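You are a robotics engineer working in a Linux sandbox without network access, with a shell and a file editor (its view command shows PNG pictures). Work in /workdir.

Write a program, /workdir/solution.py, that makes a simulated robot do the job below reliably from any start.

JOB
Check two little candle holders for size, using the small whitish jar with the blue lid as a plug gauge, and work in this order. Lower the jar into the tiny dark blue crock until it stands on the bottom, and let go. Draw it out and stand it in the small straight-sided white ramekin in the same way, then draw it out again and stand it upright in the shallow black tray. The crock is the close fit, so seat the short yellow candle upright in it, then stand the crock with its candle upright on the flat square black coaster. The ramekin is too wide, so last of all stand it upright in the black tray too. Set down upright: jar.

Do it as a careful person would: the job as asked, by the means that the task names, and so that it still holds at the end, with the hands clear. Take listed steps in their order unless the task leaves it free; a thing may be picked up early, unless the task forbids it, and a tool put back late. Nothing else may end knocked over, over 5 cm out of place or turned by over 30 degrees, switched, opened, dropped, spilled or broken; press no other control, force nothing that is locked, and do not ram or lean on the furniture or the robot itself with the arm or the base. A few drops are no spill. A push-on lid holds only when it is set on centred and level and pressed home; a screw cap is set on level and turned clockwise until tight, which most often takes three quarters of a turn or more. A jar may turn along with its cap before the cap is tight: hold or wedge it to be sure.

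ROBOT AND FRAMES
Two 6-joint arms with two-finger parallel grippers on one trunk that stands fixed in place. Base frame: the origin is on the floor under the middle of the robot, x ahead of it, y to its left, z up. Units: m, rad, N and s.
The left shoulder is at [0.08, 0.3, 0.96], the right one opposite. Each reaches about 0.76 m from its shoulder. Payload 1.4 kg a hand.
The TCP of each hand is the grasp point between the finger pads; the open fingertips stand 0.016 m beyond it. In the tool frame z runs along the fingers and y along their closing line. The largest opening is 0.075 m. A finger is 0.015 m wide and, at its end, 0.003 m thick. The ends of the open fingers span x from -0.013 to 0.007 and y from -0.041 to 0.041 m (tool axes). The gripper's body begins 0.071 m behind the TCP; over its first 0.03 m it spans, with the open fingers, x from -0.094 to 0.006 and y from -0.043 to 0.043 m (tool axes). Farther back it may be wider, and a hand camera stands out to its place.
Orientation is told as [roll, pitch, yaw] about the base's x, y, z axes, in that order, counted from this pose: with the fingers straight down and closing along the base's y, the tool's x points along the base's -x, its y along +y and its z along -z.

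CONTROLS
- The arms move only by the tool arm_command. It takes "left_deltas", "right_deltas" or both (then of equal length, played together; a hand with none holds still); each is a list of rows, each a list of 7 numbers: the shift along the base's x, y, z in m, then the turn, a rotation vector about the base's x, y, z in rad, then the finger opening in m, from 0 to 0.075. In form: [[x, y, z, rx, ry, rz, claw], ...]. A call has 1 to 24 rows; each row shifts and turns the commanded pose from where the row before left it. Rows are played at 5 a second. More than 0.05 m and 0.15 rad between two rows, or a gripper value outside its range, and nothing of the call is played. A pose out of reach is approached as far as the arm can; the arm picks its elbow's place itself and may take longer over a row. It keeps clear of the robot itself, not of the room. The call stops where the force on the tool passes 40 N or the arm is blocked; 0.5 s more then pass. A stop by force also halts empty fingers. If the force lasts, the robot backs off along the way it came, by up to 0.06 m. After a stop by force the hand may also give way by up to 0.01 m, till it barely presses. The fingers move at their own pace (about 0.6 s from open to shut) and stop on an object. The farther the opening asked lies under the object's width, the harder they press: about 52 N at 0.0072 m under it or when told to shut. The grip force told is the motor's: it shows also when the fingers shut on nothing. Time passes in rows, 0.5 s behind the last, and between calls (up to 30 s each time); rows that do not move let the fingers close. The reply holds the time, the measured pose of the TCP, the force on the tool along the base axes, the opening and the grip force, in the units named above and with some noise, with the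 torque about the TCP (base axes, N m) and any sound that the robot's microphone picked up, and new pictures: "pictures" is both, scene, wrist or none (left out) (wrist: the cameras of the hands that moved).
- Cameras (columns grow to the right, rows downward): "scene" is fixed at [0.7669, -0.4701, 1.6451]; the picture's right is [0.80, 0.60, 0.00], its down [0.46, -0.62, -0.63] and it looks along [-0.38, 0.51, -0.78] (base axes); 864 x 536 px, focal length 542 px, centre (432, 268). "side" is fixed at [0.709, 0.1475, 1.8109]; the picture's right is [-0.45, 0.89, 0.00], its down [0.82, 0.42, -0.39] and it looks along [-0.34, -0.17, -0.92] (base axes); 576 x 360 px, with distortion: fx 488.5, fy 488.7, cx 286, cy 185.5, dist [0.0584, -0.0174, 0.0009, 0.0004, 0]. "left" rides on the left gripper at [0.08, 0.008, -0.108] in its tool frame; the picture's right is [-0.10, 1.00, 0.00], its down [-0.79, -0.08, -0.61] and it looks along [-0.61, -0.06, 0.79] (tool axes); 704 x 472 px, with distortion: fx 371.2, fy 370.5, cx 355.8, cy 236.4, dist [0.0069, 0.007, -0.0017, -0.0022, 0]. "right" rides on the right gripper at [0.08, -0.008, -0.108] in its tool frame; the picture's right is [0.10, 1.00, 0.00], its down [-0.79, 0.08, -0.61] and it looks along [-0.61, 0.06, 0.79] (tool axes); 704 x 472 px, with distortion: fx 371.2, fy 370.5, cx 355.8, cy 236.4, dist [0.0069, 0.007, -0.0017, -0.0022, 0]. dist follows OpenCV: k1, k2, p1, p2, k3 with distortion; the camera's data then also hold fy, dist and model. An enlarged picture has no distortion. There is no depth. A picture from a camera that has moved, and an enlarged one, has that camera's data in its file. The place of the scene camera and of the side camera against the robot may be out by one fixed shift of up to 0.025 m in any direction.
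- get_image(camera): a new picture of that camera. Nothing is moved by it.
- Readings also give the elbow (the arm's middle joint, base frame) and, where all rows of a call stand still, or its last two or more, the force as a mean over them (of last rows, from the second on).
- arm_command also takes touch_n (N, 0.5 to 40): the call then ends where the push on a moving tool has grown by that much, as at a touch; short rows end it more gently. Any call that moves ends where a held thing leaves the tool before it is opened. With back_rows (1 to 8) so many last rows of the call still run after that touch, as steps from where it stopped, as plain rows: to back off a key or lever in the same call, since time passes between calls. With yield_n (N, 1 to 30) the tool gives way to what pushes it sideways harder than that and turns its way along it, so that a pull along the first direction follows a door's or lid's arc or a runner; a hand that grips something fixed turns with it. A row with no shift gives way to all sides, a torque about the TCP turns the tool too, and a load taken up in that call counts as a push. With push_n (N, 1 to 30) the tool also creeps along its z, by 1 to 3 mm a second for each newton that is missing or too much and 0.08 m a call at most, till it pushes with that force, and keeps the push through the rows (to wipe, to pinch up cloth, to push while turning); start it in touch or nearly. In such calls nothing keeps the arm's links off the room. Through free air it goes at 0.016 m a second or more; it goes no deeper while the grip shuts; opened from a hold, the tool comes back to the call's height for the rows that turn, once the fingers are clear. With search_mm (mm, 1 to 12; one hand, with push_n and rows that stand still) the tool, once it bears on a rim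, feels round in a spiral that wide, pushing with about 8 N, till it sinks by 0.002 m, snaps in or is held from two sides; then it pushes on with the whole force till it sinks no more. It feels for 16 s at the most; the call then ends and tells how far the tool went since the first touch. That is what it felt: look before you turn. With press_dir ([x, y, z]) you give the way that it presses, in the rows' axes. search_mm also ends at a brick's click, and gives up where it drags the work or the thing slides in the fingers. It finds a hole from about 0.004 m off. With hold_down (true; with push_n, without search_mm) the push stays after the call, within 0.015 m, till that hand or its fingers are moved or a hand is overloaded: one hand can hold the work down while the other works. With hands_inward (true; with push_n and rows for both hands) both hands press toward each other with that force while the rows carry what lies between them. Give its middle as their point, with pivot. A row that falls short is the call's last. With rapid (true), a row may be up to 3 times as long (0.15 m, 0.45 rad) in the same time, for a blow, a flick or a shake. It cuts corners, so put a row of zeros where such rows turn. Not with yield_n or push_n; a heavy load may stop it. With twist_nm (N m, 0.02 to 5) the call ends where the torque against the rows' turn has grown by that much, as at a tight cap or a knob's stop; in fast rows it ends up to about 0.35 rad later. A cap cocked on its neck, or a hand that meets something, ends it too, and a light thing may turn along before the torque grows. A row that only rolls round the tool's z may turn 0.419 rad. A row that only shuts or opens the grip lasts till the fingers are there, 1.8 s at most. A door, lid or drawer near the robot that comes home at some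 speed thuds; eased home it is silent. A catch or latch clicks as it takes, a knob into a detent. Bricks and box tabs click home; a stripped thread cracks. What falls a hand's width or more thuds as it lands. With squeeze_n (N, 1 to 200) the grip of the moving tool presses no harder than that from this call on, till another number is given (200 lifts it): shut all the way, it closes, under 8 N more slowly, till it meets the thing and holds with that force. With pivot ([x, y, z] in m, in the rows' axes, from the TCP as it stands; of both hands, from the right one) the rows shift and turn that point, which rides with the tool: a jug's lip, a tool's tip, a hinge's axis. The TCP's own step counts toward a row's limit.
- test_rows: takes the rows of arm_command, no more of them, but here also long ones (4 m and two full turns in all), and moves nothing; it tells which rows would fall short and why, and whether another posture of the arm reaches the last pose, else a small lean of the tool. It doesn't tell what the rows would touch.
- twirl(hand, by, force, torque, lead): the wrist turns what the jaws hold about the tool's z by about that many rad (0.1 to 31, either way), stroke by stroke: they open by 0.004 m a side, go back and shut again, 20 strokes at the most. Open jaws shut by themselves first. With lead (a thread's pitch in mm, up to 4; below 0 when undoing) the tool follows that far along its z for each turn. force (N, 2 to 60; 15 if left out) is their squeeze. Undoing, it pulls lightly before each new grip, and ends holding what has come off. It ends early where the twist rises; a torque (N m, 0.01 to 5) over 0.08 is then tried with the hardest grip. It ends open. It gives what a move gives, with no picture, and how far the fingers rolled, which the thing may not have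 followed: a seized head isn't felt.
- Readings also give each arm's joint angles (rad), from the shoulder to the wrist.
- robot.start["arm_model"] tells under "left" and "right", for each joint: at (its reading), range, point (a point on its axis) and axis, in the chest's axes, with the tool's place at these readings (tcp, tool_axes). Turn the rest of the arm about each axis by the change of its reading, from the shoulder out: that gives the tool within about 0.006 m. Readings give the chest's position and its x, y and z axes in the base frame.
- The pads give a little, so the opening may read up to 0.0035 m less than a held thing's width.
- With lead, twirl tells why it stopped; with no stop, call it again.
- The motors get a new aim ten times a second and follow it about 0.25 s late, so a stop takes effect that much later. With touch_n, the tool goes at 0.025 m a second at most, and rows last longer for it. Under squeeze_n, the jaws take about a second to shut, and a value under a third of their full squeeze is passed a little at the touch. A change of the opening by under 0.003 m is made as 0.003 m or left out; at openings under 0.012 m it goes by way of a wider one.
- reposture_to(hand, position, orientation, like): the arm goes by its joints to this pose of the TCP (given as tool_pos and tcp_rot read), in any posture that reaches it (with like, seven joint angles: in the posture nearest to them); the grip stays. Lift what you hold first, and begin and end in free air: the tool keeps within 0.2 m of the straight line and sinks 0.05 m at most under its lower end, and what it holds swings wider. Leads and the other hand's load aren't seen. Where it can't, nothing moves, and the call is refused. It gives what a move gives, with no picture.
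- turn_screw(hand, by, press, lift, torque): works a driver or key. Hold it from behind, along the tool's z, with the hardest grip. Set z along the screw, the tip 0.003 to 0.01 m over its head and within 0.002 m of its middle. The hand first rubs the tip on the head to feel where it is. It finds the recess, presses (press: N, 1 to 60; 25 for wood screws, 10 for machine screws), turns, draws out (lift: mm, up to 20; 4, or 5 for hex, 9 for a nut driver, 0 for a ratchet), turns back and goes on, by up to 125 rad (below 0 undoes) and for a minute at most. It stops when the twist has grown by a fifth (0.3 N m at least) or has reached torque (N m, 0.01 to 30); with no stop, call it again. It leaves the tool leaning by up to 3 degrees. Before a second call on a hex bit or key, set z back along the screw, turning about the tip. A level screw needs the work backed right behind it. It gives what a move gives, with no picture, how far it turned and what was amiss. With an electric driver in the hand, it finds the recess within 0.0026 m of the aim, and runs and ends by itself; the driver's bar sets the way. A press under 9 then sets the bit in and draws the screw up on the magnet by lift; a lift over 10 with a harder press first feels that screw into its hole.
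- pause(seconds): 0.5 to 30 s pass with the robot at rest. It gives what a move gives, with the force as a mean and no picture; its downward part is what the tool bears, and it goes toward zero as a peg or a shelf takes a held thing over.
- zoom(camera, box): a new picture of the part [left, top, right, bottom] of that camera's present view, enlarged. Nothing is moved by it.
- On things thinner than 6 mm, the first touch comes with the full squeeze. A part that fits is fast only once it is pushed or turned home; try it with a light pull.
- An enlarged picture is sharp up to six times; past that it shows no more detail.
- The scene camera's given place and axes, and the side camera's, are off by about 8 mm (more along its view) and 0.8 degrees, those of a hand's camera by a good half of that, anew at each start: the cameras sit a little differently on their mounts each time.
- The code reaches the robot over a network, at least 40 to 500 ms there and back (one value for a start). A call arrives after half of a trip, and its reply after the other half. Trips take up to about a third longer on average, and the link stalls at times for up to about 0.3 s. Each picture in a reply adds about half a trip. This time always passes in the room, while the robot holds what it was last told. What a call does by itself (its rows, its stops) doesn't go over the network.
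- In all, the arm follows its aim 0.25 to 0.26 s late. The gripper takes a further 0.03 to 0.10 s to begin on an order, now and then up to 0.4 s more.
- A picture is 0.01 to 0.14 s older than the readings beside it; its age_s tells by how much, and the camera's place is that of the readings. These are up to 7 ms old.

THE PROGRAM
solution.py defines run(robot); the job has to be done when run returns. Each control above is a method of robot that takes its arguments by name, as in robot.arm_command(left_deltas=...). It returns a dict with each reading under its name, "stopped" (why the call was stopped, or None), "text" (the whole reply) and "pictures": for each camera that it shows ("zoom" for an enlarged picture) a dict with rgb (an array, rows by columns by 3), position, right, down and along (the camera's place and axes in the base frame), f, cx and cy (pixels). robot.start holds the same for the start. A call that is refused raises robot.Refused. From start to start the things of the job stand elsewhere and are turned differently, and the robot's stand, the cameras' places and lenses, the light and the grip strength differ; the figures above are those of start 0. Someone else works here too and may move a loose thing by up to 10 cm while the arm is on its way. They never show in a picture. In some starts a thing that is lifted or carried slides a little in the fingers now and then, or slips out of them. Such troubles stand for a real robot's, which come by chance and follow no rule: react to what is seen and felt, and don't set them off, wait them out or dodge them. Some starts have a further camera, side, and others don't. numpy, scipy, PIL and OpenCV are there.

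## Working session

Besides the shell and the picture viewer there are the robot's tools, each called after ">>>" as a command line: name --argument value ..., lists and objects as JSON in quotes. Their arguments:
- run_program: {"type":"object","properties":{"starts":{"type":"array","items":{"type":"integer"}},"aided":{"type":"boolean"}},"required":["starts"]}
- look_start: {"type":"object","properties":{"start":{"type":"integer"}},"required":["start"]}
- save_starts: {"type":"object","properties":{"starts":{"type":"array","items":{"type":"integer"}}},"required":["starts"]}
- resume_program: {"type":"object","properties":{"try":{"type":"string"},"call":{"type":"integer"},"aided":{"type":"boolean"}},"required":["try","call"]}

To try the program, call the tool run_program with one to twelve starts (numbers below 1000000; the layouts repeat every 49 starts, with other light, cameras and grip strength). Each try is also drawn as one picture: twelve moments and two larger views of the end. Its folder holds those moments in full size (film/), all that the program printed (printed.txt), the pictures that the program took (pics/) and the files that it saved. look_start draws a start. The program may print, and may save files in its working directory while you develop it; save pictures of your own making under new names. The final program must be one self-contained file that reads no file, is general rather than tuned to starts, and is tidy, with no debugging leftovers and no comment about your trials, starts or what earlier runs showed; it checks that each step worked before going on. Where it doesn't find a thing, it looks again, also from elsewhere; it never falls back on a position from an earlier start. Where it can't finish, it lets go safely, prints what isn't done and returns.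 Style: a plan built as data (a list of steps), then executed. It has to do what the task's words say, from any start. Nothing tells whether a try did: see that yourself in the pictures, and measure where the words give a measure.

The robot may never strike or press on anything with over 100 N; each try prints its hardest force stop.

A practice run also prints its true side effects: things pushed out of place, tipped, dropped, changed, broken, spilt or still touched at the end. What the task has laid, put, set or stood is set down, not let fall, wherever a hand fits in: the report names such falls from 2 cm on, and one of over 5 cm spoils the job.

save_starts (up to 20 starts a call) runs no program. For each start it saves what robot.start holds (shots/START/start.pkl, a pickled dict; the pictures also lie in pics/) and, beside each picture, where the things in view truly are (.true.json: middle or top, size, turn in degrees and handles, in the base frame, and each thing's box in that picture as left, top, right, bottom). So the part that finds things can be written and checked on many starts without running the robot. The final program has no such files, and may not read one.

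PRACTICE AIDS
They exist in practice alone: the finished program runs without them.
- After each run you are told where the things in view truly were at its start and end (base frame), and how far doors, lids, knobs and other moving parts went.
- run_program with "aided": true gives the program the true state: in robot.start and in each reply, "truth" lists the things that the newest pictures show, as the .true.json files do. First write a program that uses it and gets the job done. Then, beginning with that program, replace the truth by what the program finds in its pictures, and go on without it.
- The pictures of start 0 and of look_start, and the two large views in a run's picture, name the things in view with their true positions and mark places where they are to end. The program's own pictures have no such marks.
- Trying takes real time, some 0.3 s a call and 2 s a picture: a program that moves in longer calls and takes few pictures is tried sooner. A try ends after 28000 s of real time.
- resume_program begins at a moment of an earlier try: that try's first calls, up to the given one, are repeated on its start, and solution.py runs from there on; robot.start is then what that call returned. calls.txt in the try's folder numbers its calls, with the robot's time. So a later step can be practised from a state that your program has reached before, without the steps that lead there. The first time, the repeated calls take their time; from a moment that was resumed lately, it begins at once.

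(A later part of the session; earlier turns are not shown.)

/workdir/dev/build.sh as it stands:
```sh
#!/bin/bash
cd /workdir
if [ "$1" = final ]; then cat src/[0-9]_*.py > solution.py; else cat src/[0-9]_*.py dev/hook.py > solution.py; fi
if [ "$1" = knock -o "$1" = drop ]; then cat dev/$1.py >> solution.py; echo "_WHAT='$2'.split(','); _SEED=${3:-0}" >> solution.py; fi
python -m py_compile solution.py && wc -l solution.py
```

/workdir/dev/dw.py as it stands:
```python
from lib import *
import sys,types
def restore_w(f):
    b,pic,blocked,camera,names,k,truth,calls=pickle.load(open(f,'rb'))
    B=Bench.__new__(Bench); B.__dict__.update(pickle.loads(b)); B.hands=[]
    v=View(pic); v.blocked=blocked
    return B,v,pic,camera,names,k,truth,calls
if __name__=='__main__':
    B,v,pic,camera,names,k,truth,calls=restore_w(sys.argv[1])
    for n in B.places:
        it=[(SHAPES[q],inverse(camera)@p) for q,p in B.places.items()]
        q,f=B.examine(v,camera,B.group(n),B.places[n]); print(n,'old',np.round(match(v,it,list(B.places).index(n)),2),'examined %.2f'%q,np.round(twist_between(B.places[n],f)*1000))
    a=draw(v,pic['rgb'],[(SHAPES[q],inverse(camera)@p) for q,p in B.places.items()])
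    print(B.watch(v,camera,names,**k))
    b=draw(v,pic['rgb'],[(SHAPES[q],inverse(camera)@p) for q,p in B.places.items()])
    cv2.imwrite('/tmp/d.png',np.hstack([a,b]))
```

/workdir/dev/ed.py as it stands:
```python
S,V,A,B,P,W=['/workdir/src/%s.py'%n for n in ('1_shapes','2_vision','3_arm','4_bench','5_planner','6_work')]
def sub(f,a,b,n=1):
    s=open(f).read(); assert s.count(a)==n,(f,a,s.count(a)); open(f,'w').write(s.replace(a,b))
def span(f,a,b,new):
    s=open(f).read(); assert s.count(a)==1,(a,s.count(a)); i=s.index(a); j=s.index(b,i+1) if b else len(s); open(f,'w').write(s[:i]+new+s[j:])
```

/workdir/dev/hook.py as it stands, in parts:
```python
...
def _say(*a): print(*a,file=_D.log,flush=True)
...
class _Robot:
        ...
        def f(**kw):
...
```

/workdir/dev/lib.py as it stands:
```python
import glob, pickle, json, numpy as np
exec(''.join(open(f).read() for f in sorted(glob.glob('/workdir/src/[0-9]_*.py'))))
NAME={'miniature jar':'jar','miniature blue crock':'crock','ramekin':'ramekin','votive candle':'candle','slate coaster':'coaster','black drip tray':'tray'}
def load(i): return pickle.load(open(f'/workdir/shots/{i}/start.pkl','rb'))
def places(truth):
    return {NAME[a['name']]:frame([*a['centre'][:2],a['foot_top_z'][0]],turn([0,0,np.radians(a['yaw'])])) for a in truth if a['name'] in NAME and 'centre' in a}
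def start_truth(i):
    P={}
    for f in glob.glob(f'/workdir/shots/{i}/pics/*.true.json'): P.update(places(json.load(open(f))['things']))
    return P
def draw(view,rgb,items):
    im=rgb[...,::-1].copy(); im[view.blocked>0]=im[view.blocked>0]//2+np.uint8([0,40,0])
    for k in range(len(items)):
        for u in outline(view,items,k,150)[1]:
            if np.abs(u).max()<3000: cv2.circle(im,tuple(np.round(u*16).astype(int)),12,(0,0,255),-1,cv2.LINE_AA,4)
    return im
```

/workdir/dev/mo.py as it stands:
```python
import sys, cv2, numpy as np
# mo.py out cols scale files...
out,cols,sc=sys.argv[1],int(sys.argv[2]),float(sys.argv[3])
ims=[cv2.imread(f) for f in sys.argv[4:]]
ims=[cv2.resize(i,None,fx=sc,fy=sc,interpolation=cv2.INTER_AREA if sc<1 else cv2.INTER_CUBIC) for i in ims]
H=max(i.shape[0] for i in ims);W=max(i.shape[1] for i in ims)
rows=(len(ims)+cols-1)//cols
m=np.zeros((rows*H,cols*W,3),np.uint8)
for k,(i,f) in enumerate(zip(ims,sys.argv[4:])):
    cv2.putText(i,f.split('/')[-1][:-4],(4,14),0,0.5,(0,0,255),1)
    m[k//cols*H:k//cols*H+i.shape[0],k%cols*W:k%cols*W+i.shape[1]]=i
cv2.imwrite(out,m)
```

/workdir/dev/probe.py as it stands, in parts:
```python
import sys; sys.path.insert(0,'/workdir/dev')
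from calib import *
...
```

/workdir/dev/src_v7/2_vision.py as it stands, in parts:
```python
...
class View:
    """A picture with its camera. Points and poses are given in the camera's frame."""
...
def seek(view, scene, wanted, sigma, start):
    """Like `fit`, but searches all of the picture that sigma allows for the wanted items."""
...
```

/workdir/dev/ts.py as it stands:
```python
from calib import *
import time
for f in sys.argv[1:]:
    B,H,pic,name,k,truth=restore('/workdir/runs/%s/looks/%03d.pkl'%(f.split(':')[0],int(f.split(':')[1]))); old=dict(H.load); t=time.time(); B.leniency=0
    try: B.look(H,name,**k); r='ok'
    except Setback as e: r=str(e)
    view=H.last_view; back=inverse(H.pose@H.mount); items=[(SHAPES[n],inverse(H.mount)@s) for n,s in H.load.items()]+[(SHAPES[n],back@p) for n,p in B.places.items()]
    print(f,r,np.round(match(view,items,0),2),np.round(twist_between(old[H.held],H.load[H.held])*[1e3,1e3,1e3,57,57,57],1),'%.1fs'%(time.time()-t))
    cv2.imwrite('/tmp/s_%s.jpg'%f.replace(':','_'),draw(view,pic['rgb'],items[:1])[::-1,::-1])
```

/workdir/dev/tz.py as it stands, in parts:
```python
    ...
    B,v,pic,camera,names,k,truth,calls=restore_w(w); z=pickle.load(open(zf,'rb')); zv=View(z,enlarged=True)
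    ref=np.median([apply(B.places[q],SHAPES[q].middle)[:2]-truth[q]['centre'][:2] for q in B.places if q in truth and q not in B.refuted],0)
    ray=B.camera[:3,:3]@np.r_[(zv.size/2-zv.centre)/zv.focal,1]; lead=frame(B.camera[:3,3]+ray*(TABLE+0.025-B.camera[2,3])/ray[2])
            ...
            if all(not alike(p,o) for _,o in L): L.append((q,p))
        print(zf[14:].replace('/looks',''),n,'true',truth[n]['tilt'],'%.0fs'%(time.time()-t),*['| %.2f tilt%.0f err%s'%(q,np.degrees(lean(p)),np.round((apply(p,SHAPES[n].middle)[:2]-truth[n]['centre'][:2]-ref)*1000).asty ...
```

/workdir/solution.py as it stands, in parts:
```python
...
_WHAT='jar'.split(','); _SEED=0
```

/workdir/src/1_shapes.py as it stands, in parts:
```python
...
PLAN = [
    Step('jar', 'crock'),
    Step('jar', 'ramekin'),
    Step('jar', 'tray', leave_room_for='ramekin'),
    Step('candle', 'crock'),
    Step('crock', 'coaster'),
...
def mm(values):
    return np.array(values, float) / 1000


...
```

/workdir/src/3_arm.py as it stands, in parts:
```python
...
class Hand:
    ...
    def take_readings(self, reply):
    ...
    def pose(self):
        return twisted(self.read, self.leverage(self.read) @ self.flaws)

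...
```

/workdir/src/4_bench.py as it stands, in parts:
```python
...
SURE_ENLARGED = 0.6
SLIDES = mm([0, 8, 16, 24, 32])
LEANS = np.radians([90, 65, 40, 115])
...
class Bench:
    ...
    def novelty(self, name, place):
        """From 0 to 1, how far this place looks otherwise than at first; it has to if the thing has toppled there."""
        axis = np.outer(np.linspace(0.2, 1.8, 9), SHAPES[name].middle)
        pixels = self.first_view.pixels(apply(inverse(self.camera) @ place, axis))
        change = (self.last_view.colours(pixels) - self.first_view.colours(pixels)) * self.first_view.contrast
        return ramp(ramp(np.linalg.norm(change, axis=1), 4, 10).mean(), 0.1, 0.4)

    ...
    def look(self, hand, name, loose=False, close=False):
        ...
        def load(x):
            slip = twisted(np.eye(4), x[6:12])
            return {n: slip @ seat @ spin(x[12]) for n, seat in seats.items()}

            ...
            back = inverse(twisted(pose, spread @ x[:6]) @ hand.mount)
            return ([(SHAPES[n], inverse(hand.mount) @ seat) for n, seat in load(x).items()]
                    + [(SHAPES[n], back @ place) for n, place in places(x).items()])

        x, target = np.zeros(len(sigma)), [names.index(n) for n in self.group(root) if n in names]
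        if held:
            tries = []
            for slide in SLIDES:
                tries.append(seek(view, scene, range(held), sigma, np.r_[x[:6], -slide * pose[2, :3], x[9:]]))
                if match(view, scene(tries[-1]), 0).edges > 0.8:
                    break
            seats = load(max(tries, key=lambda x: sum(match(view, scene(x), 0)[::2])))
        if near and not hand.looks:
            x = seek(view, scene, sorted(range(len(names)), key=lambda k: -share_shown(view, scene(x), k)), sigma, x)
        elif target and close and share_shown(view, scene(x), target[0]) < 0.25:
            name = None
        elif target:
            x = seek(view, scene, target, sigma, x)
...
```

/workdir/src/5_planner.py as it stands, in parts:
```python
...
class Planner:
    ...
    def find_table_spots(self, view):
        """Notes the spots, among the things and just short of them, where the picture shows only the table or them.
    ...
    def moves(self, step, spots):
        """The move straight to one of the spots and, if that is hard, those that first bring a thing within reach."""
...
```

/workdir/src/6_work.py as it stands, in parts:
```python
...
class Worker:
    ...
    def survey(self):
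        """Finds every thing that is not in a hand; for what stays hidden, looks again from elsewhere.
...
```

View /tmp/a.jpg

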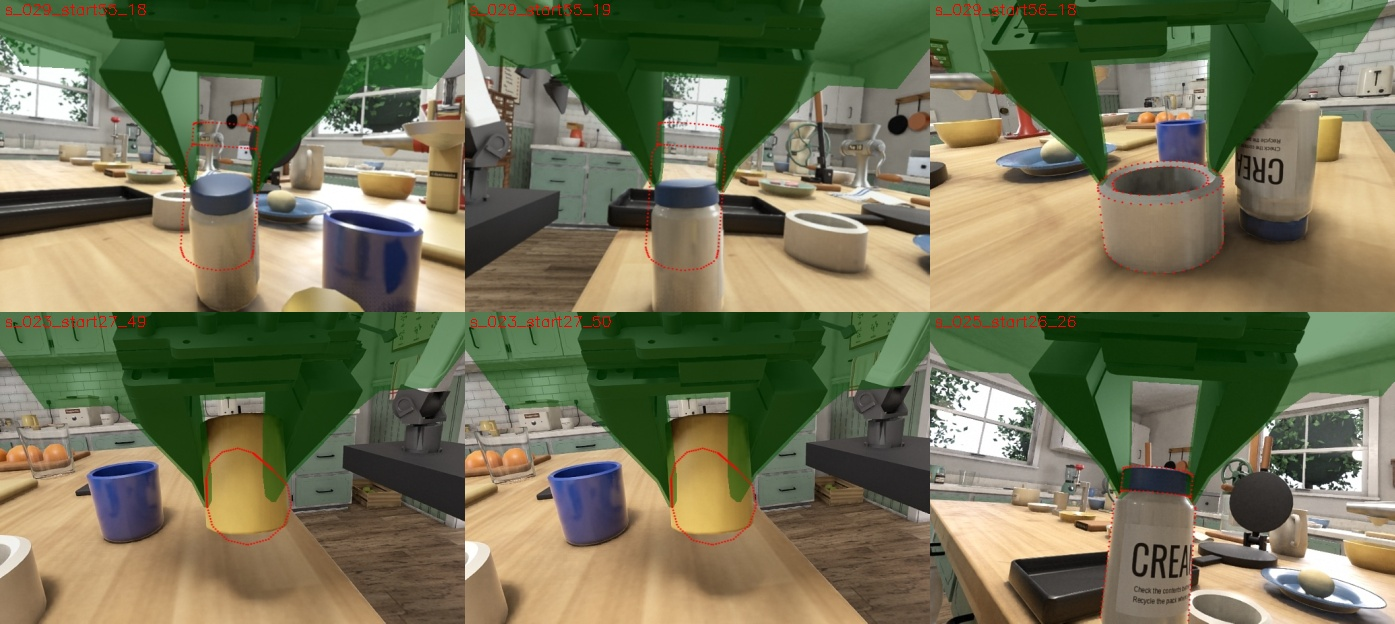

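```bash
cd /workdir/dev; cat > /tmp/e.py <<'E'
import sys; sys.path.insert(0,'/workdir/dev')
from ed import *
sub(B,"""                tries.append(seek(view, scene, range(held), sigma, np.r_[x[:6], -slide * pose[2, :3], x[9:]]))
""","""                start = np.r_[x[:6], -slide * pose[2, :3], x[9:]]
                tries.append(seek(view, scene, range(held), sigma * (1 + slide / 0.02), start))
""")
sub(B,"SLIDES = mm([0, 8, 16, 24, 32])","SLIDES = mm([0, 12, 24, 36])")
E
python /tmp/e.py; python ts.py 029_start55:18 029_start55:19 029_start56:18 029_start56:19  021_start22:59 025_start26:26 016_start15:46 027_start23:47
```

```text
029_start55:18 ok [0.57 0.9  0.57] [ 10.6  -3.5  37.2   3.6 -12.6  -1.5] 1.0s
029_start55:19 ok [0.82 0.76 0.82] [24.4 -5.7 21.8  9.   1.6  1.3] 0.8s
029_start56:18 ok [0.74 0.92 0.89] [14.6  0.1 14.9 -0.3 -0.1 -0.1] 0.5s
029_start56:19 ok [0.91 0.94 0.91] [14.5  0.1 15.  -0.2 -0.5  0. ] 0.4s
021_start22:59 ok [0.87 0.79 0.87] [ 1.6  0.   3.3  2.2 -0.1  1.9] 0.4s
025_start26:26 ok [0.88 0.56 0.88] [ 8.3 -1.8 -5.1  4.7  4.4  1. ] 0.5s
016_start15:46 ok [0.45 0.74 0.86] [-0.2 -0.   0.8  1.5 -0.2  2.8] 0.4s
027_start23:47 ok [0.44 0.75 0.91] [-0.1 -0.   0.1 -0.1  0.   0. ] 0.4s
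```

```bash
cd /workdir/dev; python - <<'E'
s=open('dw.py').read()
s=s.replace("    return B,v,pic","    B.first_view=View(pickle.load(open(f.split('looks/')[0]+'moves.pkl','rb'))['pictures']['scene']); B.last_view=v if np.allclose(camera,B.camera) else B.first_view\n    return B,v,pic")
open('dw.py','w').write(s)
s=open('tz.py').read()
s=s.replace("    ref=np.median","    if B.last_view is B.first_view: continue\n    ref=np.median").replace("'| %.2f tilt%.0f err%s'%(q,","'| %.2f n%.1f tilt%.0f err%s'%(q,B.novelty(n,p),").replace("for q,p in L[:3]","for q,p in L[:2]")
open('tz.py','w').write(s)
E
export OMP_NUM_THREADS=1; (timeout 560 python tz.py 0 '029_start5[0-6]' > /tmp/z0.txt 2>&1 &  timeout 560 python tz.py 1 '029_start5[0-6]' > /tmp/z1.txt 2>&1; wait); sort /tmp/z0.txt /tmp/z1.txt | cut -c1-140
```

```text
029_start50/z090.pkl jar true 0 2s | 0.88 n1.0 tilt0 err[2 0] | 0.36 n1.0 tilt0 err[ 36 -19]
029_start50/z121.pkl jar true 0 2s | 0.83 n1.0 tilt0 err[0 1] | 0.47 n1.0 tilt40 err[  7 -20]
029_start50/z148.pkl jar true 0 2s | 0.87 n1.0 tilt0 err[1 2] | 0.50 n1.0 tilt36 err[  6 -18]
029_start50/z177.pkl jar true 90 2s | 0.92 n1.0 tilt89 err[0 1] | 0.54 n1.0 tilt113 err[-4 -1]
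029_start50/z228.pkl candle true 0 1s | 0.37 n1.0 tilt40 err[-8 26] | 0.27 n1.0 tilt120 err[ 3 20]
029_start50/z232.pkl candle true 0 1s | 0.42 n1.0 tilt44 err[-4 24] | 0.29 n1.0 tilt121 err[-16  16]
029_start50/z248.pkl candle true 0 1s | 0.23 n1.0 tilt43 err[-2 44] | 0.14 n1.0 tilt115 err[-10  66]
029_start50/z252.pkl candle true 0 1s | 0.17 n1.0 tilt121 err[-4 67] | 0.14 n1.0 tilt39 err[-9 48]
029_start50/z256.pkl candle true 0 1s | 0.16 n1.0 tilt115 err[-7 64] | 0.13 n1.0 tilt39 err[-7 47]
029_start50/z274.pkl candle true 0 2s | 0.95 n0.0 tilt1 err[-2  3] | 0.30 n1.0 tilt65 err[1 8]
029_start50/z274.pkl jar true 0 2s | 0.38 n1.0 tilt118 err[  4 -19] | 0.37 n1.0 tilt64 err[-13 -51]
029_start50/z275.pkl candle true 0 2s | 0.94 n0.0 tilt1 err[-2  3] | 0.25 n1.0 tilt97 err[ 6 -2]
029_start50/z275.pkl jar true 0 2s | 0.37 n1.0 tilt64 err[-13 -51] | 0.36 n1.0 tilt120 err[  0 -19]
029_start51/z037.pkl jar true 0 2s | 0.84 n1.0 tilt0 err[0 2] | 0.54 n1.0 tilt68 err[ 2 -2]
029_start51/z058.pkl jar true 0 2s | 0.87 n1.0 tilt0 err[-1  2] | 0.58 n1.0 tilt65 err[ 0 -1]
029_start51/z089.pkl jar true 90 2s | 0.87 n1.0 tilt91 err[-2  4] | 0.49 n1.0 tilt67 err[-9 30]
029_start51/z096.pkl jar true 90 2s | 0.51 n1.0 tilt91 err[-2  3] | 0.48 n1.0 tilt61 err[-10  39]
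029_start51/z097.pkl jar true 90 1s | 0.49 n1.0 tilt90 err[-3  3] | 0.07 n1.0 tilt114 err[ -49 -272]
029_start51/z138.pkl jar true 0 2s | 0.82 n1.0 tilt1 err[-1  5] | 0.51 n1.0 tilt34 err[  8 -12]
029_start52/z088.pkl jar true 0 2s | 0.90 n1.0 tilt0 err[ 2 -1] | 0.67 n1.0 tilt100 err[  9 -10]
029_start52/z095.pkl jar true 0 2s | 0.29 n0.0 tilt1 err[134  23] | 0.25 n1.0 tilt3 err[2 0]
029_start52/z096.pkl jar true 0 2s | 0.26 n1.0 tilt3 err[2 0] | 0.24 n0.0 tilt4 err[128  27]
029_start52/z097.pkl jar true 0 2s | 0.37 n0.5 tilt0 err[ -17 -194] | 0.31 n0.4 tilt4 err[ -41 -159]
029_start52/z123.pkl jar true 0 2s | 0.90 n1.0 tilt0 err[ 1 -1] | 0.57 n1.0 tilt109 err[ 5 -6]
029_start52/z127.pkl jar true 0 2s | 0.32 n0.0 tilt2 err[200 -82] | 0.23 n0.0 tilt3 err[138 -95]
029_start52/z128.pkl jar true 0 2s | 0.33 n1.0 tilt46 err[ 88 -21] | 0.22 n0.0 tilt4 err[121 -19]
029_start52/z129.pkl jar true 0 2s | 0.29 n0.0 tilt0 err[202 -82] | 0.22 n0.0 tilt3 err[132  -6]
029_start52/z130.pkl jar true 0 2s | 0.33 n0.5 tilt0 err[  51 -301] | 0.26 n0.3 tilt2 err[  28 -264]
029_start52/z154.pkl jar true 0 2s | 0.88 n1.0 tilt0 err[ 1 -1] | 0.56 n1.0 tilt115 err[ 4 -5]
029_start52/z185.pkl jar true 0 2s | 0.90 n1.0 tilt0 err[ 0 -2] | 0.56 n1.0 tilt116 err[ 3 -5]
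029_start52/z189.pkl jar true 0 1s | 0.18 n1.0 tilt90 err[-139  106] | 0.16 n1.0 tilt90 err[-145  107]
029_start52/z190.pkl jar true 0 2s | 0.37 n0.5 tilt0 err[  99 -374] | 0.27 n0.4 tilt1 err[  78 -339]
029_start52/z194.pkl jar true 0 1s | 0.91 n1.0 tilt0 err[ 0 -2] | 0.60 n1.0 tilt116 err[ 3 -5]
029_start52/z198.pkl jar true 0 2s | 0.36 n1.0 tilt115 err[ 14 -46] | 0.35 n1.0 tilt179 err[ 25 -31]
029_start52/z226.pkl jar true 0 1s | 0.87 n1.0 tilt0 err[ 1 -2] | 0.52 n1.0 tilt117 err[ 3 -5]
029_start52/z233.pkl jar true 0 2s | 0.30 n1.0 tilt106 err[ 16 -70] | 0.28 n1.0 tilt72 err[37 -5]
029_start53/z129.pkl jar true 90 2s | 0.85 n1.0 tilt89 err[1 4] | 0.55 n1.0 tilt115 err[-8 -5]
029_start53/z171.pkl jar true 0 2s | 0.83 n1.0 tilt0 err[0 1] | 0.53 n1.0 tilt116 err[16 22]
029_start54/z032.pkl jar true 0 2s | 0.83 n1.0 tilt1 err[0 1] | 0.50 n1.0 tilt42 err[13 20]
029_start54/z036.pkl jar true 0 2s | 0.61 n1.0 tilt1 err[0 0] | 0.38 n1.0 tilt174 err[ 2 34]
029_start54/z037.pkl jar true 0 2s | 0.62 n1.0 tilt1 err[0 0] | 0.44 n0.0 tilt0 err[161 -70]
029_start54/z059.pkl jar true 90 2s | 0.47 n1.0 tilt40 err[  1 -18] | 0.46 n1.0 tilt176 err[ 1 -9]
029_start54/z066.pkl jar true 90 2s | 0.41 n0.0 tilt0 err[144   7] | 0.34 n0.0 tilt7 err[229 141]
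029_start54/z067.pkl jar true 90 2s | 0.27 n0.0 tilt0 err[ 70 139] | 0.23 n0.0 tilt0 err[153  19]
029_start54/z143.pkl jar true 0 2s | 0.85 n1.0 tilt1 err[2 1] | 0.56 n1.0 tilt25 err[ 1 14]
029_start55/z036.pkl jar true 0 2s | 0.86 n1.0 tilt0 err[1 0] | 0.41 n1.0 tilt39 err[-12  21]
029_start55/z067.pkl jar true 0 2s | 0.90 n1.0 tilt0 err[0 0] | 0.60 n1.0 tilt33 err[-9 14]
029_start55/z096.pkl jar true 0 2s | 0.83 n1.0 tilt1 err[0 0] | 0.47 n1.0 tilt39 err[-12  20]
029_start55/z131.pkl jar true 37 2s | 0.27 n0.0 tilt1 err[164  84] | 0.25 n0.0 tilt5 err[173  63]
029_start55/z132.pkl jar true 37 2s | 0.62 n1.0 tilt35 err[ 2 -2] | 0.54 n1.0 tilt35 err[14  2]
029_start55/z180.pkl candle true 90 2s | 0.97 n1.0 tilt90 err[0 0] | 0.92 n1.0 tilt90 err[0 0]
029_start55/z190.pkl candle true 90 1s | 0.98 n1.0 tilt90 err[0 0] | 0.92 n1.0 tilt90 err[0 0]
029_start55/z197.pkl candle true 90 2s | 0.98 n1.0 tilt90 err[0 0] | 0.92 n1.0 tilt90 err[0 0]
029_start55/z197.pkl jar true 90 2s | 0.98 n1.0 tilt90 err[0 0] | 0.54 n1.0 tilt113 err[ 5 -8]
029_start55/z198.pkl candle true 90 1s | 0.96 n1.0 tilt90 err[0 0] | 0.90 n1.0 tilt90 err[0 0]
029_start55/z198.pkl jar true 90 2s | 0.97 n1.0 tilt89 err[0 0] | 0.55 n1.0 tilt113 err[ 5 -9]
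029_start56/z109.pkl jar true 180 2s | 0.34 n0.0 tilt3 err[278 -36] | 0.23 n0.0 tilt3 err[222 -19]
029_start56/z110.pkl jar true 180 2s | 0.91 n1.0 tilt180 err[0 1] | 0.34 n0.0 tilt2 err[116 -16]
029_start56/z114.pkl jar true 180 2s | 0.34 n0.0 tilt2 err[278 -36] | 0.23 n0.0 tilt3 err[222 -18]
029_start56/z115.pkl jar true 180 2s | 0.92 n1.0 tilt180 err[0 1] | 0.35 n0.0 tilt1 err[116 -17]
029_start56/z119.pkl jar true 180 2s | 0.33 n0.0 tilt2 err[278 -36] | 0.23 n0.0 tilt3 err[222 -19]
029_start56/z120.pkl jar true 180 2s | 0.92 n1.0 tilt180 err[0 1] | 0.37 n0.0 tilt2 err[116 -16]
029_start56/z133.pkl jar true 180 2s | 0.35 n0.0 tilt2 err[278 -36] | 0.24 n0.0 tilt2 err[222 -19]
029_start56/z134.pkl jar true 180 2s | 0.90 n1.0 tilt179 err[0 2] | 0.33 n0.1 tilt5 err[115 -16]
029_start56/z138.pkl jar true 180 2s | 0.35 n0.0 tilt2 err[279 -36] | 0.23 n0.0 tilt3 err[222 -19]
029_start56/z139.pkl jar true 180 2s | 0.90 n1.0 tilt179 err[0 2] | 0.33 n0.1 tilt5 err[115 -16]
029_start56/z143.pkl jar true 180 2s | 0.29 n0.0 tilt1 err[277 -38] | 0.23 n0.0 tilt8 err[230 -18]
029_start56/z144.pkl jar true 180 2s | 0.92 n1.0 tilt179 err[0 2] | 0.32 n0.1 tilt3 err[116 -18]
029_start56/z155.pkl jar true 180 2s | 0.29 n0.0 tilt2 err[277 -37] | 0.22 n0.0 tilt8 err[230 -17]
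029_start56/z156.pkl jar true 180 2s | 0.43 n0.7 tilt0 err[118 -63] | 0.40 n1.0 tilt45 err[106 -15]
029_start56/z172.pkl jar true 180 2s | 0.28 n0.0 tilt1 err[277 -39] | 0.23 n0.0 tilt8 err[230 -19]
029_start56/z173.pkl jar true 180 2s | 0.31 n0.1 tilt1 err[117 -18] | 0.30 n0.4 tilt0 err[119 -70]
029_start56/z177.pkl jar true 180 2s | 0.30 n0.0 tilt0 err[277 -39] | 0.23 n0.0 tilt8 err[230 -18]
029_start56/z178.pkl jar true 180 2s | 0.79 n1.0 tilt180 err[0 0] | 0.33 n0.1 tilt6 err[116 -17]
029_start56/z188.pkl jar true 180 2s | 0.11 n0.6 tilt43 err[22 84] | 0.09 n0.8 tilt37 err[12 83]
029_start56/z188.pkl ramekin true 0 1s | 0.99 n1.0 tilt1 err[0 2] | 0.68 n1.0 tilt72 err[-2 -4]
029_start56/z189.pkl jar true 180 2s | 0.32 n0.0 tilt0 err[277 -40] | 0.25 n0.0 tilt7 err[251 -28]
029_start56/z189.pkl ramekin true 0 1s | 0.04 n0.0 tilt1 err[ 282 -207] | 0.03 n0.0 tilt3 err[ 264 -214]
029_start56/z191.pkl jar true 180 2s | 0.12 n0.6 tilt43 err[23 83] | 0.09 n0.8 tilt35 err[12 82]
029_start56/z191.pkl ramekin true 0 1s | 0.99 n1.0 tilt1 err[0 2] | 0.68 n1.0 tilt72 err[-2 -4]
029_start56/z192.pkl jar true 180 2s | 0.28 n0.0 tilt1 err[277 -39] | 0.23 n0.0 tilt7 err[251 -29]
029_start56/z192.pkl ramekin true 0 1s | 0.04 n0.0 tilt2 err[ 300 -215] | 0.02 n0.0 tilt5 err[ 256 -214]
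029_start56/z193.pkl jar true 180 2s | 0.90 n1.0 tilt180 err[0 0] | 0.33 n0.1 tilt5 err[116 -17]
029_start56/z193.pkl ramekin true 0 1s | 0.73 n1.0 tilt1 err[0 2] | 0.46 n1.0 tilt92 err[  20 -191]
029_start56/z195.pkl jar true 180 2s | 0.10 n0.6 tilt43 err[23 83] | 0.10 n0.8 tilt36 err[12 82]
029_start56/z195.pkl ramekin true 0 1s | 0.99 n1.0 tilt1 err[0 2] | 0.68 n1.0 tilt72 err[-2 -4]
029_start56/z196.pkl jar true 180 2s | 0.35 n0.0 tilt2 err[279 -37] | 0.22 n0.0 tilt4 err[221 -17]
029_start56/z196.pkl ramekin true 0 1s | 0.03 n0.0 tilt3 err[ 281 -201] | 0.02 n0.0 tilt8 err[ 291 -236]
029_start56/z198.pkl jar true 180 2s | 0.11 n0.6 tilt43 err[23 83] | 0.10 n0.8 tilt35 err[12 82]
029_start56/z198.pkl ramekin true 0 1s | 0.99 n1.0 tilt1 err[0 2] | 0.68 n1.0 tilt72 err[-2 -4]
029_start56/z199.pkl jar true 180 2s | 0.35 n0.0 tilt2 err[279 -37] | 0.21 n0.0 tilt6 err[253 -30]
029_start56/z199.pkl ramekin true 0 1s | 0.03 n0.0 tilt4 err[ 294 -216] | 0.03 n0.0 tilt4 err[ 279 -199]
029_start56/z201.pkl jar true 180 2s | 0.11 n0.8 tilt36 err[11 83] | 0.11 n0.6 tilt43 err[23 83]
029_start56/z201.pkl ramekin true 0 1s | 0.99 n1.0 tilt1 err[0 2] | 0.68 n1.0 tilt72 err[-2 -4]
029_start56/z202.pkl jar true 180 2s | 0.36 n0.0 tilt2 err[279 -37] | 0.22 n0.0 tilt4 err[222 -18]
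029_start56/z202.pkl ramekin true 0 1s | 0.02 n0.0 tilt1 err[ 294 -217] | 0.01 n0.0 tilt1 err[ 290 -243]
```

```bash
cd /workdir; sed -n '/^DROP/,/^HUNT/p' runs/029_start56/dbg.txt | cut -c1-120; sed -n '103,112p' runs/029_start56/calls.txt; cat > dev/resume.py <<'E'


# ======== development: go on from a moment of an earlier try at which the hands are parked and a thing has fallen
_run3=run
class _Resumed:
    def __init__(s,r,start): s.r=r; s.start=start; s.Refused=r.Refused
    def __getattr__(s,k): return getattr(s.r,k)
def _ready(s):
    a=s.robot.pause(seconds=0.5)
    for h in s.hands: h.take_readings(a)
    b=pickle.loads(pickle.load(open('/workdir/runs/%s/looks/w%03d.pkl'%(_WHAT[0],int(_WHAT[1])),'rb'))[0])
    s.bench.__dict__.update(b); v=View(pickle.load(open('/workdir/runs/%s/looks/w003.pkl'%_WHAT[0],'rb'))[1])
    keep=s.bench.places; s.bench.places=pickle.loads(pickle.load(open('/workdir/runs/%s/looks/w003.pkl'%_WHAT[0],'rb'))[0])['places']
    s.planner.find_table_spots(s.bench.first_view); s.bench.places=keep
    s.made=set(PLAN[:int(_WHAT[2])]); s.survey()
Worker.get_ready=_ready
_co=Worker.carry_out
def _carry(s,step,put_aside):
    _co(s,step,put_aside); _say('RECOVERED'); raise SystemExit
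Worker.carry_out=_carry
def run(robot):
    start=pickle.load(open('/workdir/runs/%s/moves.pkl'%_WHAT[0],'rb'))
    try: _run3(_Resumed(robot,start))
    except SystemExit: print('recovered')
E
sed -i 's/"$1" = knock -o "$1" = drop/"$1" = knock -o "$1" = drop -o "$1" = resume/' dev/build.sh; dev/build.sh resume 029_start56,8,1
```

```text
DROP jar row 3 [573 21 964]
  c103 t183 l n5 d[0.0 0.0 0.0] got[0.7 1.3 -0.6] F[4 -2 1] o0.0 g0 
SETBACK c103 the jar has slipped out of the fingers
  c104 t185 l n4 d[0.0 0.0 0.0] got[0.1 0.3 0.1] F[4 -3 1] o74.9 g0 
  c105 t187 l n7 d[-47.6 26.9 45.2] got[-43.2 24.5 51.3] F[5 -3 2] o74.9 g0 
  c106 t193 l n24 d[-210.1 327.2 0.3] got[-212.1 330.8 4.1] F[1 -1 2] o74.9 g0 
  c107 t197 l n16 d[-164.1 151.0 -21.3] got[-163.7 150.3 -22.3] F[0 -1 -2] o74.9 g0 
HUNT c110 jar 0.50 [758 46 910] [-0.30 -0.89 -0.35] true [487 48 917] 180
103 182.9 s arm_command
104 185.1 s arm_command
105 187.3 s arm_command
106 193.2 s arm_command
107 197.3 s arm_command
108 197.6 s get_image
109 200.4 s zoom
110 203.0 s zoom
111 210.2 s arm_command
112 215.3 s arm_command
1780 solution.py
```

>>> resume_program --try "029_start56" --call 107 --aided true

```text
start 56: the program ran to its end; ended at 663 s after 183 calls; force stops 0; side effects: none; picture: runs/030_start56/film.png
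truly, at the start (base frame, m): miniature jar middle [0.508, -0.015, 0.917], turned 158.0 degrees; blue pot top [0.597, -0.039, 0.886], turned -142.0 degrees; ramekin top [0.61, 0.1, 0.888], turned -108.0 degrees; black drip tray middle [0.54, 0.349, 0.892], turned -9.0 degrees; votive candle middle [0.476, -0.151, 0.905], turned 80.0 degrees; miniature blue crock middle [0.597, -0.039, 0.908], turned -142.0 degrees; slate coaster middle [0.576, -0.344, 0.884], turned -38.0 degrees; ramekin middle [0.61, 0.1, 0.897], turned -108.0 degrees; canning table middle drawer middle [0.606, 0.4, 0.743], slid to 0.0 (shut 0.0, open 0.36); canning table right drawer middle [0.606, -0.193, 0.743], slid to 0.0 (shut 0.0, open 0.36)
truly, at the end (base frame, m): miniature jar middle [0.614, 0.098, 0.925], turned 13.0 degrees; blue pot top [0.6, -0.036, 0.886], turned -140.0 degrees; ramekin top [0.61, 0.1, 0.888], turned -108.0 degrees; black drip tray middle [0.54, 0.349, 0.892], turned -9.0 degrees; votive candle middle [0.476, -0.151, 0.905], turned 80.0 degrees; miniature blue crock middle [0.6, -0.036, 0.908], turned -140.0 degrees; slate coaster middle [0.576, -0.344, 0.884], turned -38.0 degrees; ramekin middle [0.61, 0.1, 0.897], turned -108.0 degrees; masa dough ball middle [0.762, 0.016, 0.902]; dough plate middle [0.76, 0.015, 0.892], turned -90.0 degrees; tortilla press middle [0.861, 0.2, 0.907], turned -90.0 degrees; half-frozen pork cube middle [0.76, 0.414, 0.898], turned -90.0 degrees; canning table middle drawer middle [0.606, 0.4, 0.743], slid to 0.0 (shut 0.0, open 0.36); canning table right drawer middle [0.606, -0.193, 0.743], slid to 0.0 (shut 0.0, open 0.36); half-frozen pork cube middle [0.737, 0.453, 0.898], turned 150.0 degrees; pork dish middle [0.76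, 0.44, 0.895], turned -90.0 degrees
truly, parts that move: canning table middle drawer slides from 0 (shut) to 360 (open) mm: 0 at the start, 0 to 0 on the way, 0 at the end; canning table right drawer slides from 0 (shut) to 360 (open) mm: 0 at the start, 0 to 0 on the way, 0 at the end
Setback: the jar is not where it should be.
Setback: no hand can move the jar.
Setback: no hand can move the jar.
Setback: the jar is not where it should be.
recovered
```

```bash
cd /workdir; grep -v '^  c' runs/030_start56/dbg.txt | cut -c1-200
```

```text
W1 c0 unseen [] moved [] maperr 
HUNT c5 jar 0.91 [480 65 917] [-0.01 -0.01 -1.00] true [487 48 917] 180
W2 c5 unseen [] moved ['jar[-94 43]'] maperr ram[-7 16] cro[-9 16] can[-8 15] tra[-6 19] coa[-8 14] jar[-7 17] jar axis[-0.01 -0.01 -1.00] truetilt 180
MOVE left jar > None [450 100 880] tilt 140 effort 18.0 LYING
W3 c8 unseen [] moved [] maperr ram[-7 16] cro[-9 16] can[-8 15] tra[-6 19] coa[-8 14] jar[-7 17] jar axis[-0.01 -0.01 -1.00] truetilt 180
L1 c9 l None: ram 0.97/0.8 cro 0.79/0.9 can 0.96/0.5 tra 0.87/0.3 coa 0.97/0.3 jar 0.92/1.0 | jump[-8.6 15.0 8.9][2.1 -2.8 -3.6] 1.6s 
MOVE left jar > None [475 -50 880] tilt 140 effort 18.4 LYING
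W4 c11 unseen [] moved [] maperr ram[-7 17] cro[-8 16] can[-7 14] tra[-6 18] coa[-8 15] jar[-8 17] jar axis[-0.01 0.00 -1.00] truetilt 180
L2 c12 l jar: cro 0.23/0.2 can 0.97/0.4 tra 0.00/0.0 jar 0.00/1.0 | jump[-1.4 -1.5 -6.0][0.2 0.5 -0.1] z75.7 lean178.8 0.3s 
L3 c15 l jar: cro 0.28/0.2 tra 0.00/0.0 jar 0.82/1.0 | jump[-0.9 -1.7 -1.1][-0.2 -0.0 -0.1] z76.6 lean179.0 0.2s 
L4 c20 l jar: cro 0.50/0.3 tra 0.00/0.0 jar 0.79/0.9 | jump[-0.5 -1.7 -0.2][-0.1 0.0 -0.2] z76.0 lean178.7 0.2s 
W5 c30 unseen ['candle'] moved [] maperr ram[-7 17] cro[-7 17] can[-8 15] tra[-6 18] coa[-8 15]
SETBACK c31 the jar is not where it should be
L5 c31 l None: jar 0.35/0.6 cro 0.69/0.5 can 0.00/0.0 coa 0.97/0.6 | jump[0.5 -1.1 0.3][-0.2 -0.1 0.0] slip[0.0 0.0 0.0] lean92.8 0.8s FAIL the jar is not where it should be
W6 c33 unseen ['candle'] moved [] maperr ram[-7 17] cro[-7 17] can[-8 15] tra[-6 18] coa[-8 15]
SETBACK c33 no hand can move the jar
W7 c34 unseen ['candle'] moved [] maperr ram[-7 17] cro[-7 17] can[-8 15] tra[-6 18] coa[-8 15]
SETBACK c34 no hand can move the jar
W8 c35 unseen ['candle'] moved [] maperr ram[-7 17] cro[-7 17] can[-8 15] tra[-6 18] coa[-8 15]
MOVE left jar > None [475 25 880] tilt -145 effort 25.6 LYING
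W9 c37 unseen [] moved [] maperr ram[-7 17] cro[-7 17] can[-8 15] tra[-6 18] coa[-8 15]
SETBACK c38 the jar is not where it should be
L6 c38 l None: jar 0.47/0.6 cro 0.85/0.8 can 0.97/0.5 coa 0.00/0.0 | jump[0.4 -0.2 0.3][-0.1 -0.1 0.1] slip[0.0 0.0 0.0] lean90.8 0.7s FAIL the jar is not where it should be
HUNT c46 jar 0.96 [479 46 903] [0.53 -0.85 0.05] true [487 26 901] 90
W10 c46 unseen [] moved ['jar[21 -5]'] maperr ram[-7 17] cro[-7 17] can[-8 15] tra[-6 18] coa[-8 15] jar[-8 20] jar axis[0.53 -0.85 0.05] truetilt 90
MOVE left jar > None [450 150 880] tilt 120 effort 18.7 LYING
W11 c49 unseen [] moved [] maperr ram[-7 17] cro[-7 17] can[-8 15] tra[-6 18] coa[-8 15] jar[-8 20] jar axis[0.53 -0.85 0.05] truetilt 90
L7 c50 l jar: ram 0.97/1.0 cro 0.71/0.7 can 0.79/0.1 coa 1.00/0.6 jar 0.93/1.0 | jump[1.2 5.3 -0.6][0.2 -1.6 -0.4] z22.6 lean90.3 0.3s 
L8 c53 l jar: ram 0.94/0.5 cro 0.81/0.4 can 0.91/0.3 coa 1.00/0.7 jar 0.89/1.0 | jump[-0.3 -0.0 -1.0][-0.1 -0.1 -0.1] z21.4 lean89.6 0.3s 
L9 c56 l jar: ram 0.84/0.3 cro 0.35/0.4 can 0.00/0.0 coa 0.99/0.7 jar 0.80/1.0 | jump[0.3 -0.2 -0.1][-0.1 -0.1 -0.0] z20.6 lean89.3 0.3s 
W12 c68 unseen [] moved [] maperr ram[-7 17] cro[-7 17] can[-7 15] tra[-6 18] coa[-7 13]
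L10 c69 l None: jar 0.13/0.7 ram 0.97/0.7 cro 0.82/1.0 can 0.93/0.9 coa 1.00/0.1 | jump[0.9 -1.2 0.8][-0.1 -0.4 -0.0] slip[1.0 -0.0 -0.7] lean88.6 0.5s 
L11 c73 l None: jar 0.57/0.7 ram 0.98/0.6 cro 0.77/0.8 can 0.88/1.0 coa 0.94/0.1 | jump[0.9 -0.2 0.2][-0.1 -0.1 0.2] slip[-0.6 -0.1 -1.2] lean85.5 0.3s 
L12 c78 l None: jar 0.39/0.8 ram 0.96/0.5 cro 0.94/0.8 can 0.84/1.0 coa 1.00/0.1 | jump[-0.4 -1.3 0.3][-0.2 -0.0 -0.0] slip[0.0 -0.0 0.2] lean90.2 0.3s 
L13 c85 l jar: ram 0.97/0.9 cro 1.00/0.1 can 0.96/1.0 coa 1.00/0.6 jar 0.91/1.0 | jump[0.8 -1.6 -0.4][-0.2 -0.2 -0.3] z21.4 lean89.4 0.4s 
MOVE right jar > None [450 -25 880] tilt -40 effort 6.7 
W13 c90 unseen [] moved [] maperr ram[-7 18] cro[-6 15] can[-8 15] tra[-6 18] coa[-7 14] jar[-8 18] jar axis[-0.01 -1.00 0.01] truetilt 90
L14 c91 r None: ram 0.99/1.0 cro 0.96/0.5 tra 0.92/0.8 jar 0.82/1.0 | jump[-10.2 21.2 7.0][1.0 -2.0 -0.5] 1.8s 
MOVE right jar > None [450 0 880] tilt -40 effort 5.9 
W14 c93 unseen [] moved [] maperr ram[-7 17] cro[-6 16] can[-8 15] tra[-7 18] coa[-7 14] jar[-8 16] jar axis[-0.00 -1.00 -0.00] truetilt 90
L15 c94 r jar: ram 0.97/0.5 tra 0.90/0.9 jar 0.75/1.0 | jump[-2.0 1.6 -3.5][-0.4 -0.0 -0.0] z21.9 lean89.8 0.4s 
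L16 c97 r jar: ram 0.87/0.3 tra 0.92/0.7 jar 0.53/1.0 | jump[0.6 -1.0 -0.3][-0.0 -0.2 0.1] z20.8 lean88.9 0.4s 
L17 c100 r jar: tra 0.97/0.5 jar 0.77/1.0 | jump[-0.9 0.1 -0.4][-0.1 -0.0 0.1] z21.4 lean89.4 0.3s 
W15 c113 unseen [] moved [] maperr ram[-7 18] cro[-6 16] can[-8 15] tra[-7 20] coa[-7 14]
L18 c114 r None: jar 0.82/0.8 ram 0.93/1.0 cro 0.11/0.6 can 0.89/1.0 | jump[-0.5 3.3 0.6][-0.2 0.2 0.2] slip[0.5 0.1 -2.1] lean3.8 0.7s 
L19 c117 r None: jar 0.83/0.7 ram 0.70/0.3 can 0.88/0.9 | jump[-0.9 -1.9 -1.4][-0.1 0.0 -0.0] slip[0.0 -0.0 -0.0] lean0.4 0.2s 
L20 c123 r None: jar 0.84/0.7 ram 0.61/0.2 can 0.86/0.7 | jump[-0.6 -0.6 0.8][-0.1 -0.1 -0.0] slip[-0.0 -0.0 0.0] lean0.3 0.2s 
L21 c132 r jar: jar 0.83/1.0 | jump[3.1 -3.1 -0.3][-0.3 -0.1 0.0] z1.3 lean0.5 0.2s 
HUNT c136 jar 0.89 [446 10 917] [0.00 0.01 1.00] true [454 -8 917] 0
W16 c136 unseen [] moved ['jar[-5 4]'] maperr ram[-7 16] cro[-6 16] can[-7 16] tra[-7 20] coa[-7 14] jar[-8 18] jar axis[0.00 0.00 1.00] truetilt 0
MOVE left jar > ramekin [0 0 0] tilt 45 effort 1.9 
W17 c139 unseen [] moved [] maperr ram[-7 16] cro[-6 16] can[-7 16] tra[-7 20] coa[-7 14] jar[-8 18] jar axis[0.00 0.00 1.00] truetilt 0
L22 c140 l jar: ram 0.83/1.0 cro 0.83/0.8 can 0.94/1.0 coa 0.99/0.8 jar 0.89/1.0 | jump[-2.3 -1.0 1.7][0.1 -0.3 -0.3] z0.8 lean0.2 0.4s 
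L23 c145 l jar: ram 0.96/1.0 cro 0.82/0.4 can 0.90/1.0 coa 1.00/0.6 jar 0.88/1.0 | jump[-1.0 -1.4 -0.1][-0.0 -0.1 -0.1] z0.6 lean0.2 0.4s 
L24 c148 l jar: ram 0.90/1.0 cro 0.89/0.4 can 0.91/1.0 coa 1.00/0.5 jar 0.85/1.0 | jump[1.1 -0.8 0.5][-0.1 -0.3 0.0] z0.6 lean0.7 0.4s 
W18 c159 unseen ['candle'] moved [] maperr ram[-6 17] cro[-4 16] can[-7 16] tra[-7 20] coa[-6 14]
L25 c160 l ramekin: jar 0.86/0.8 ram 0.93/0.8 cro 0.97/0.7 | jump[2.6 -0.4 -0.3][-0.0 -0.2 0.2] slip[0.7 -0.2 -0.4] lean1.6 rel[-25.0 33.7 92.5] true[-25 34 94] 0.3s 
L26 c166 l ramekin: jar 0.83/0.8 ram 0.92/0.6 cro 0.99/0.7 tra 0.00/0.0 | jump[1.1 2.0 -0.1][0.0 0.0 0.1] slip[-0.3 0.2 0.7] lean1.4 rel[-10.0 18.1 67.5] true[-10 18 69] 0.4s 
L27 c172 l ramekin: jar 0.85/0.8 ram 0.95/0.7 cro 0.95/0.7 | jump[0.1 0.5 -0.2][-0.0 0.0 0.0] slip[1.9 0.1 2.2] lean0.1 rel[0.9 0.8 54.4] true[1 1 56] 0.3s 
L28 c176 l ramekin: jar 0.88/0.7 ram 0.96/0.7 cro 0.97/0.6 | jump[0.1 -0.2 0.1][-0.1 -0.0 0.0] slip[0.6 -0.1 -0.6] lean0.0 rel[-0.2 -0.4 43.1] true[1 0 45] 0.3s 
L29 c183 l jar: ram 0.98/0.7 cro 0.96/1.0 jar 0.86/0.8 | jump[0.4 -0.6 0.7][-0.0 -0.1 -0.0] z8.4 lean0.8 0.3s 
RECOVERED
```

```bash
cd /workdir; R=runs/030_start56/looks; python dev/mo.py /tmp/a.jpg 3 0.66 $R/002.jpg $R/004.jpg $R/005.jpg $R/006.jpg $R/010.jpg $R/012.jpg; sed -n '/^L4 /,/^HUNT c46/p' runs/030_start56/dbg.txt | grep '^  c' | cut -c1-120
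```

```text
  c21 t305 l n1 d[0.1 0.9 0.2] got[-0.5 1.6 -0.4] F[-3 2 -0] o74.9 g0 
  c22 t306 l n1 d[0.5 -2.4 0.2] got[1.6 -2.4 3.0] F[-4 4 -0] o74.9 g0 
  c23 t307 l n1 d[-1.1 0.0 -2.8] got[-0.9 -1.1 -1.5] F[-2 4 1] o74.9 g0 
  c24 t308 l n1 d[-0.2 1.1 -1.3] got[0.2 1.2 -1.4] F[0 -0 2] o74.9 g0 
  c25 t311 l n6 d[0.0 0.0 0.0] got[-0.7 0.5 -2.0] F[-4 4 0] o41.0 g34 
  c26 t312 l n2 d[0.1 -0.1 15.0] got[-2.7 2.5 3.5] F[0 -1 -1] o41.0 g34 
  c27 t314 l n2 d[2.8 -2.6 14.8] got[1.6 -2.4 6.4] F[2 -2 -2] o41.0 g34 
  c28 t315 l n1 d[1.2 -0.2 9.0] got[3.2 -0.7 14.7] F[5 -8 -1] o41.0 g34 
  c29 t320 l n20 d[-5.7 -93.4 -1.0] got[-6.2 -90.9 -4.5] F[10 -6 -0] o41.0 g34 
  c32 t328 l n20 d[0.0 0.0 0.0] got[1.6 0.3 9.1] F[3 -1 -0] o41.0 g34 
  c36 t373 l n20 d[-12.9 67.5 -6.7] got[-17.4 65.1 -13.7] F[6 -2 -2] o41.0 g34 
  c39 t380 l n20 d[-0.0 0.0 0.0] got[1.8 2.2 7.6] F[0 -1 0] o41.0 g33 
  c40 t382 l n6 d[-0.3 0.1 -25.5] got[0.5 -0.3 -22.4] F[0 0 1] o41.0 g34 
  c41 t384 l n4 d[0.0 0.0 0.0] got[-0.3 -0.5 0.3] F[-1 1 0] o74.9 g0 
  c42 t386 l n7 d[-30.5 51.3 45.1] got[-24.4 46.0 45.1] F[3 -1 -1] o74.9 g0 
  c43 t392 l n24 d[-182.1 319.5 74.4] got[-182.9 321.9 73.4] F[2 2 1] o74.9 g0 
  c44 t396 l n12 d[-102.8 121.0 28.3] got[-104.1 121.2 29.4] F[-0 -2 -4] o74.9 g0 
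```

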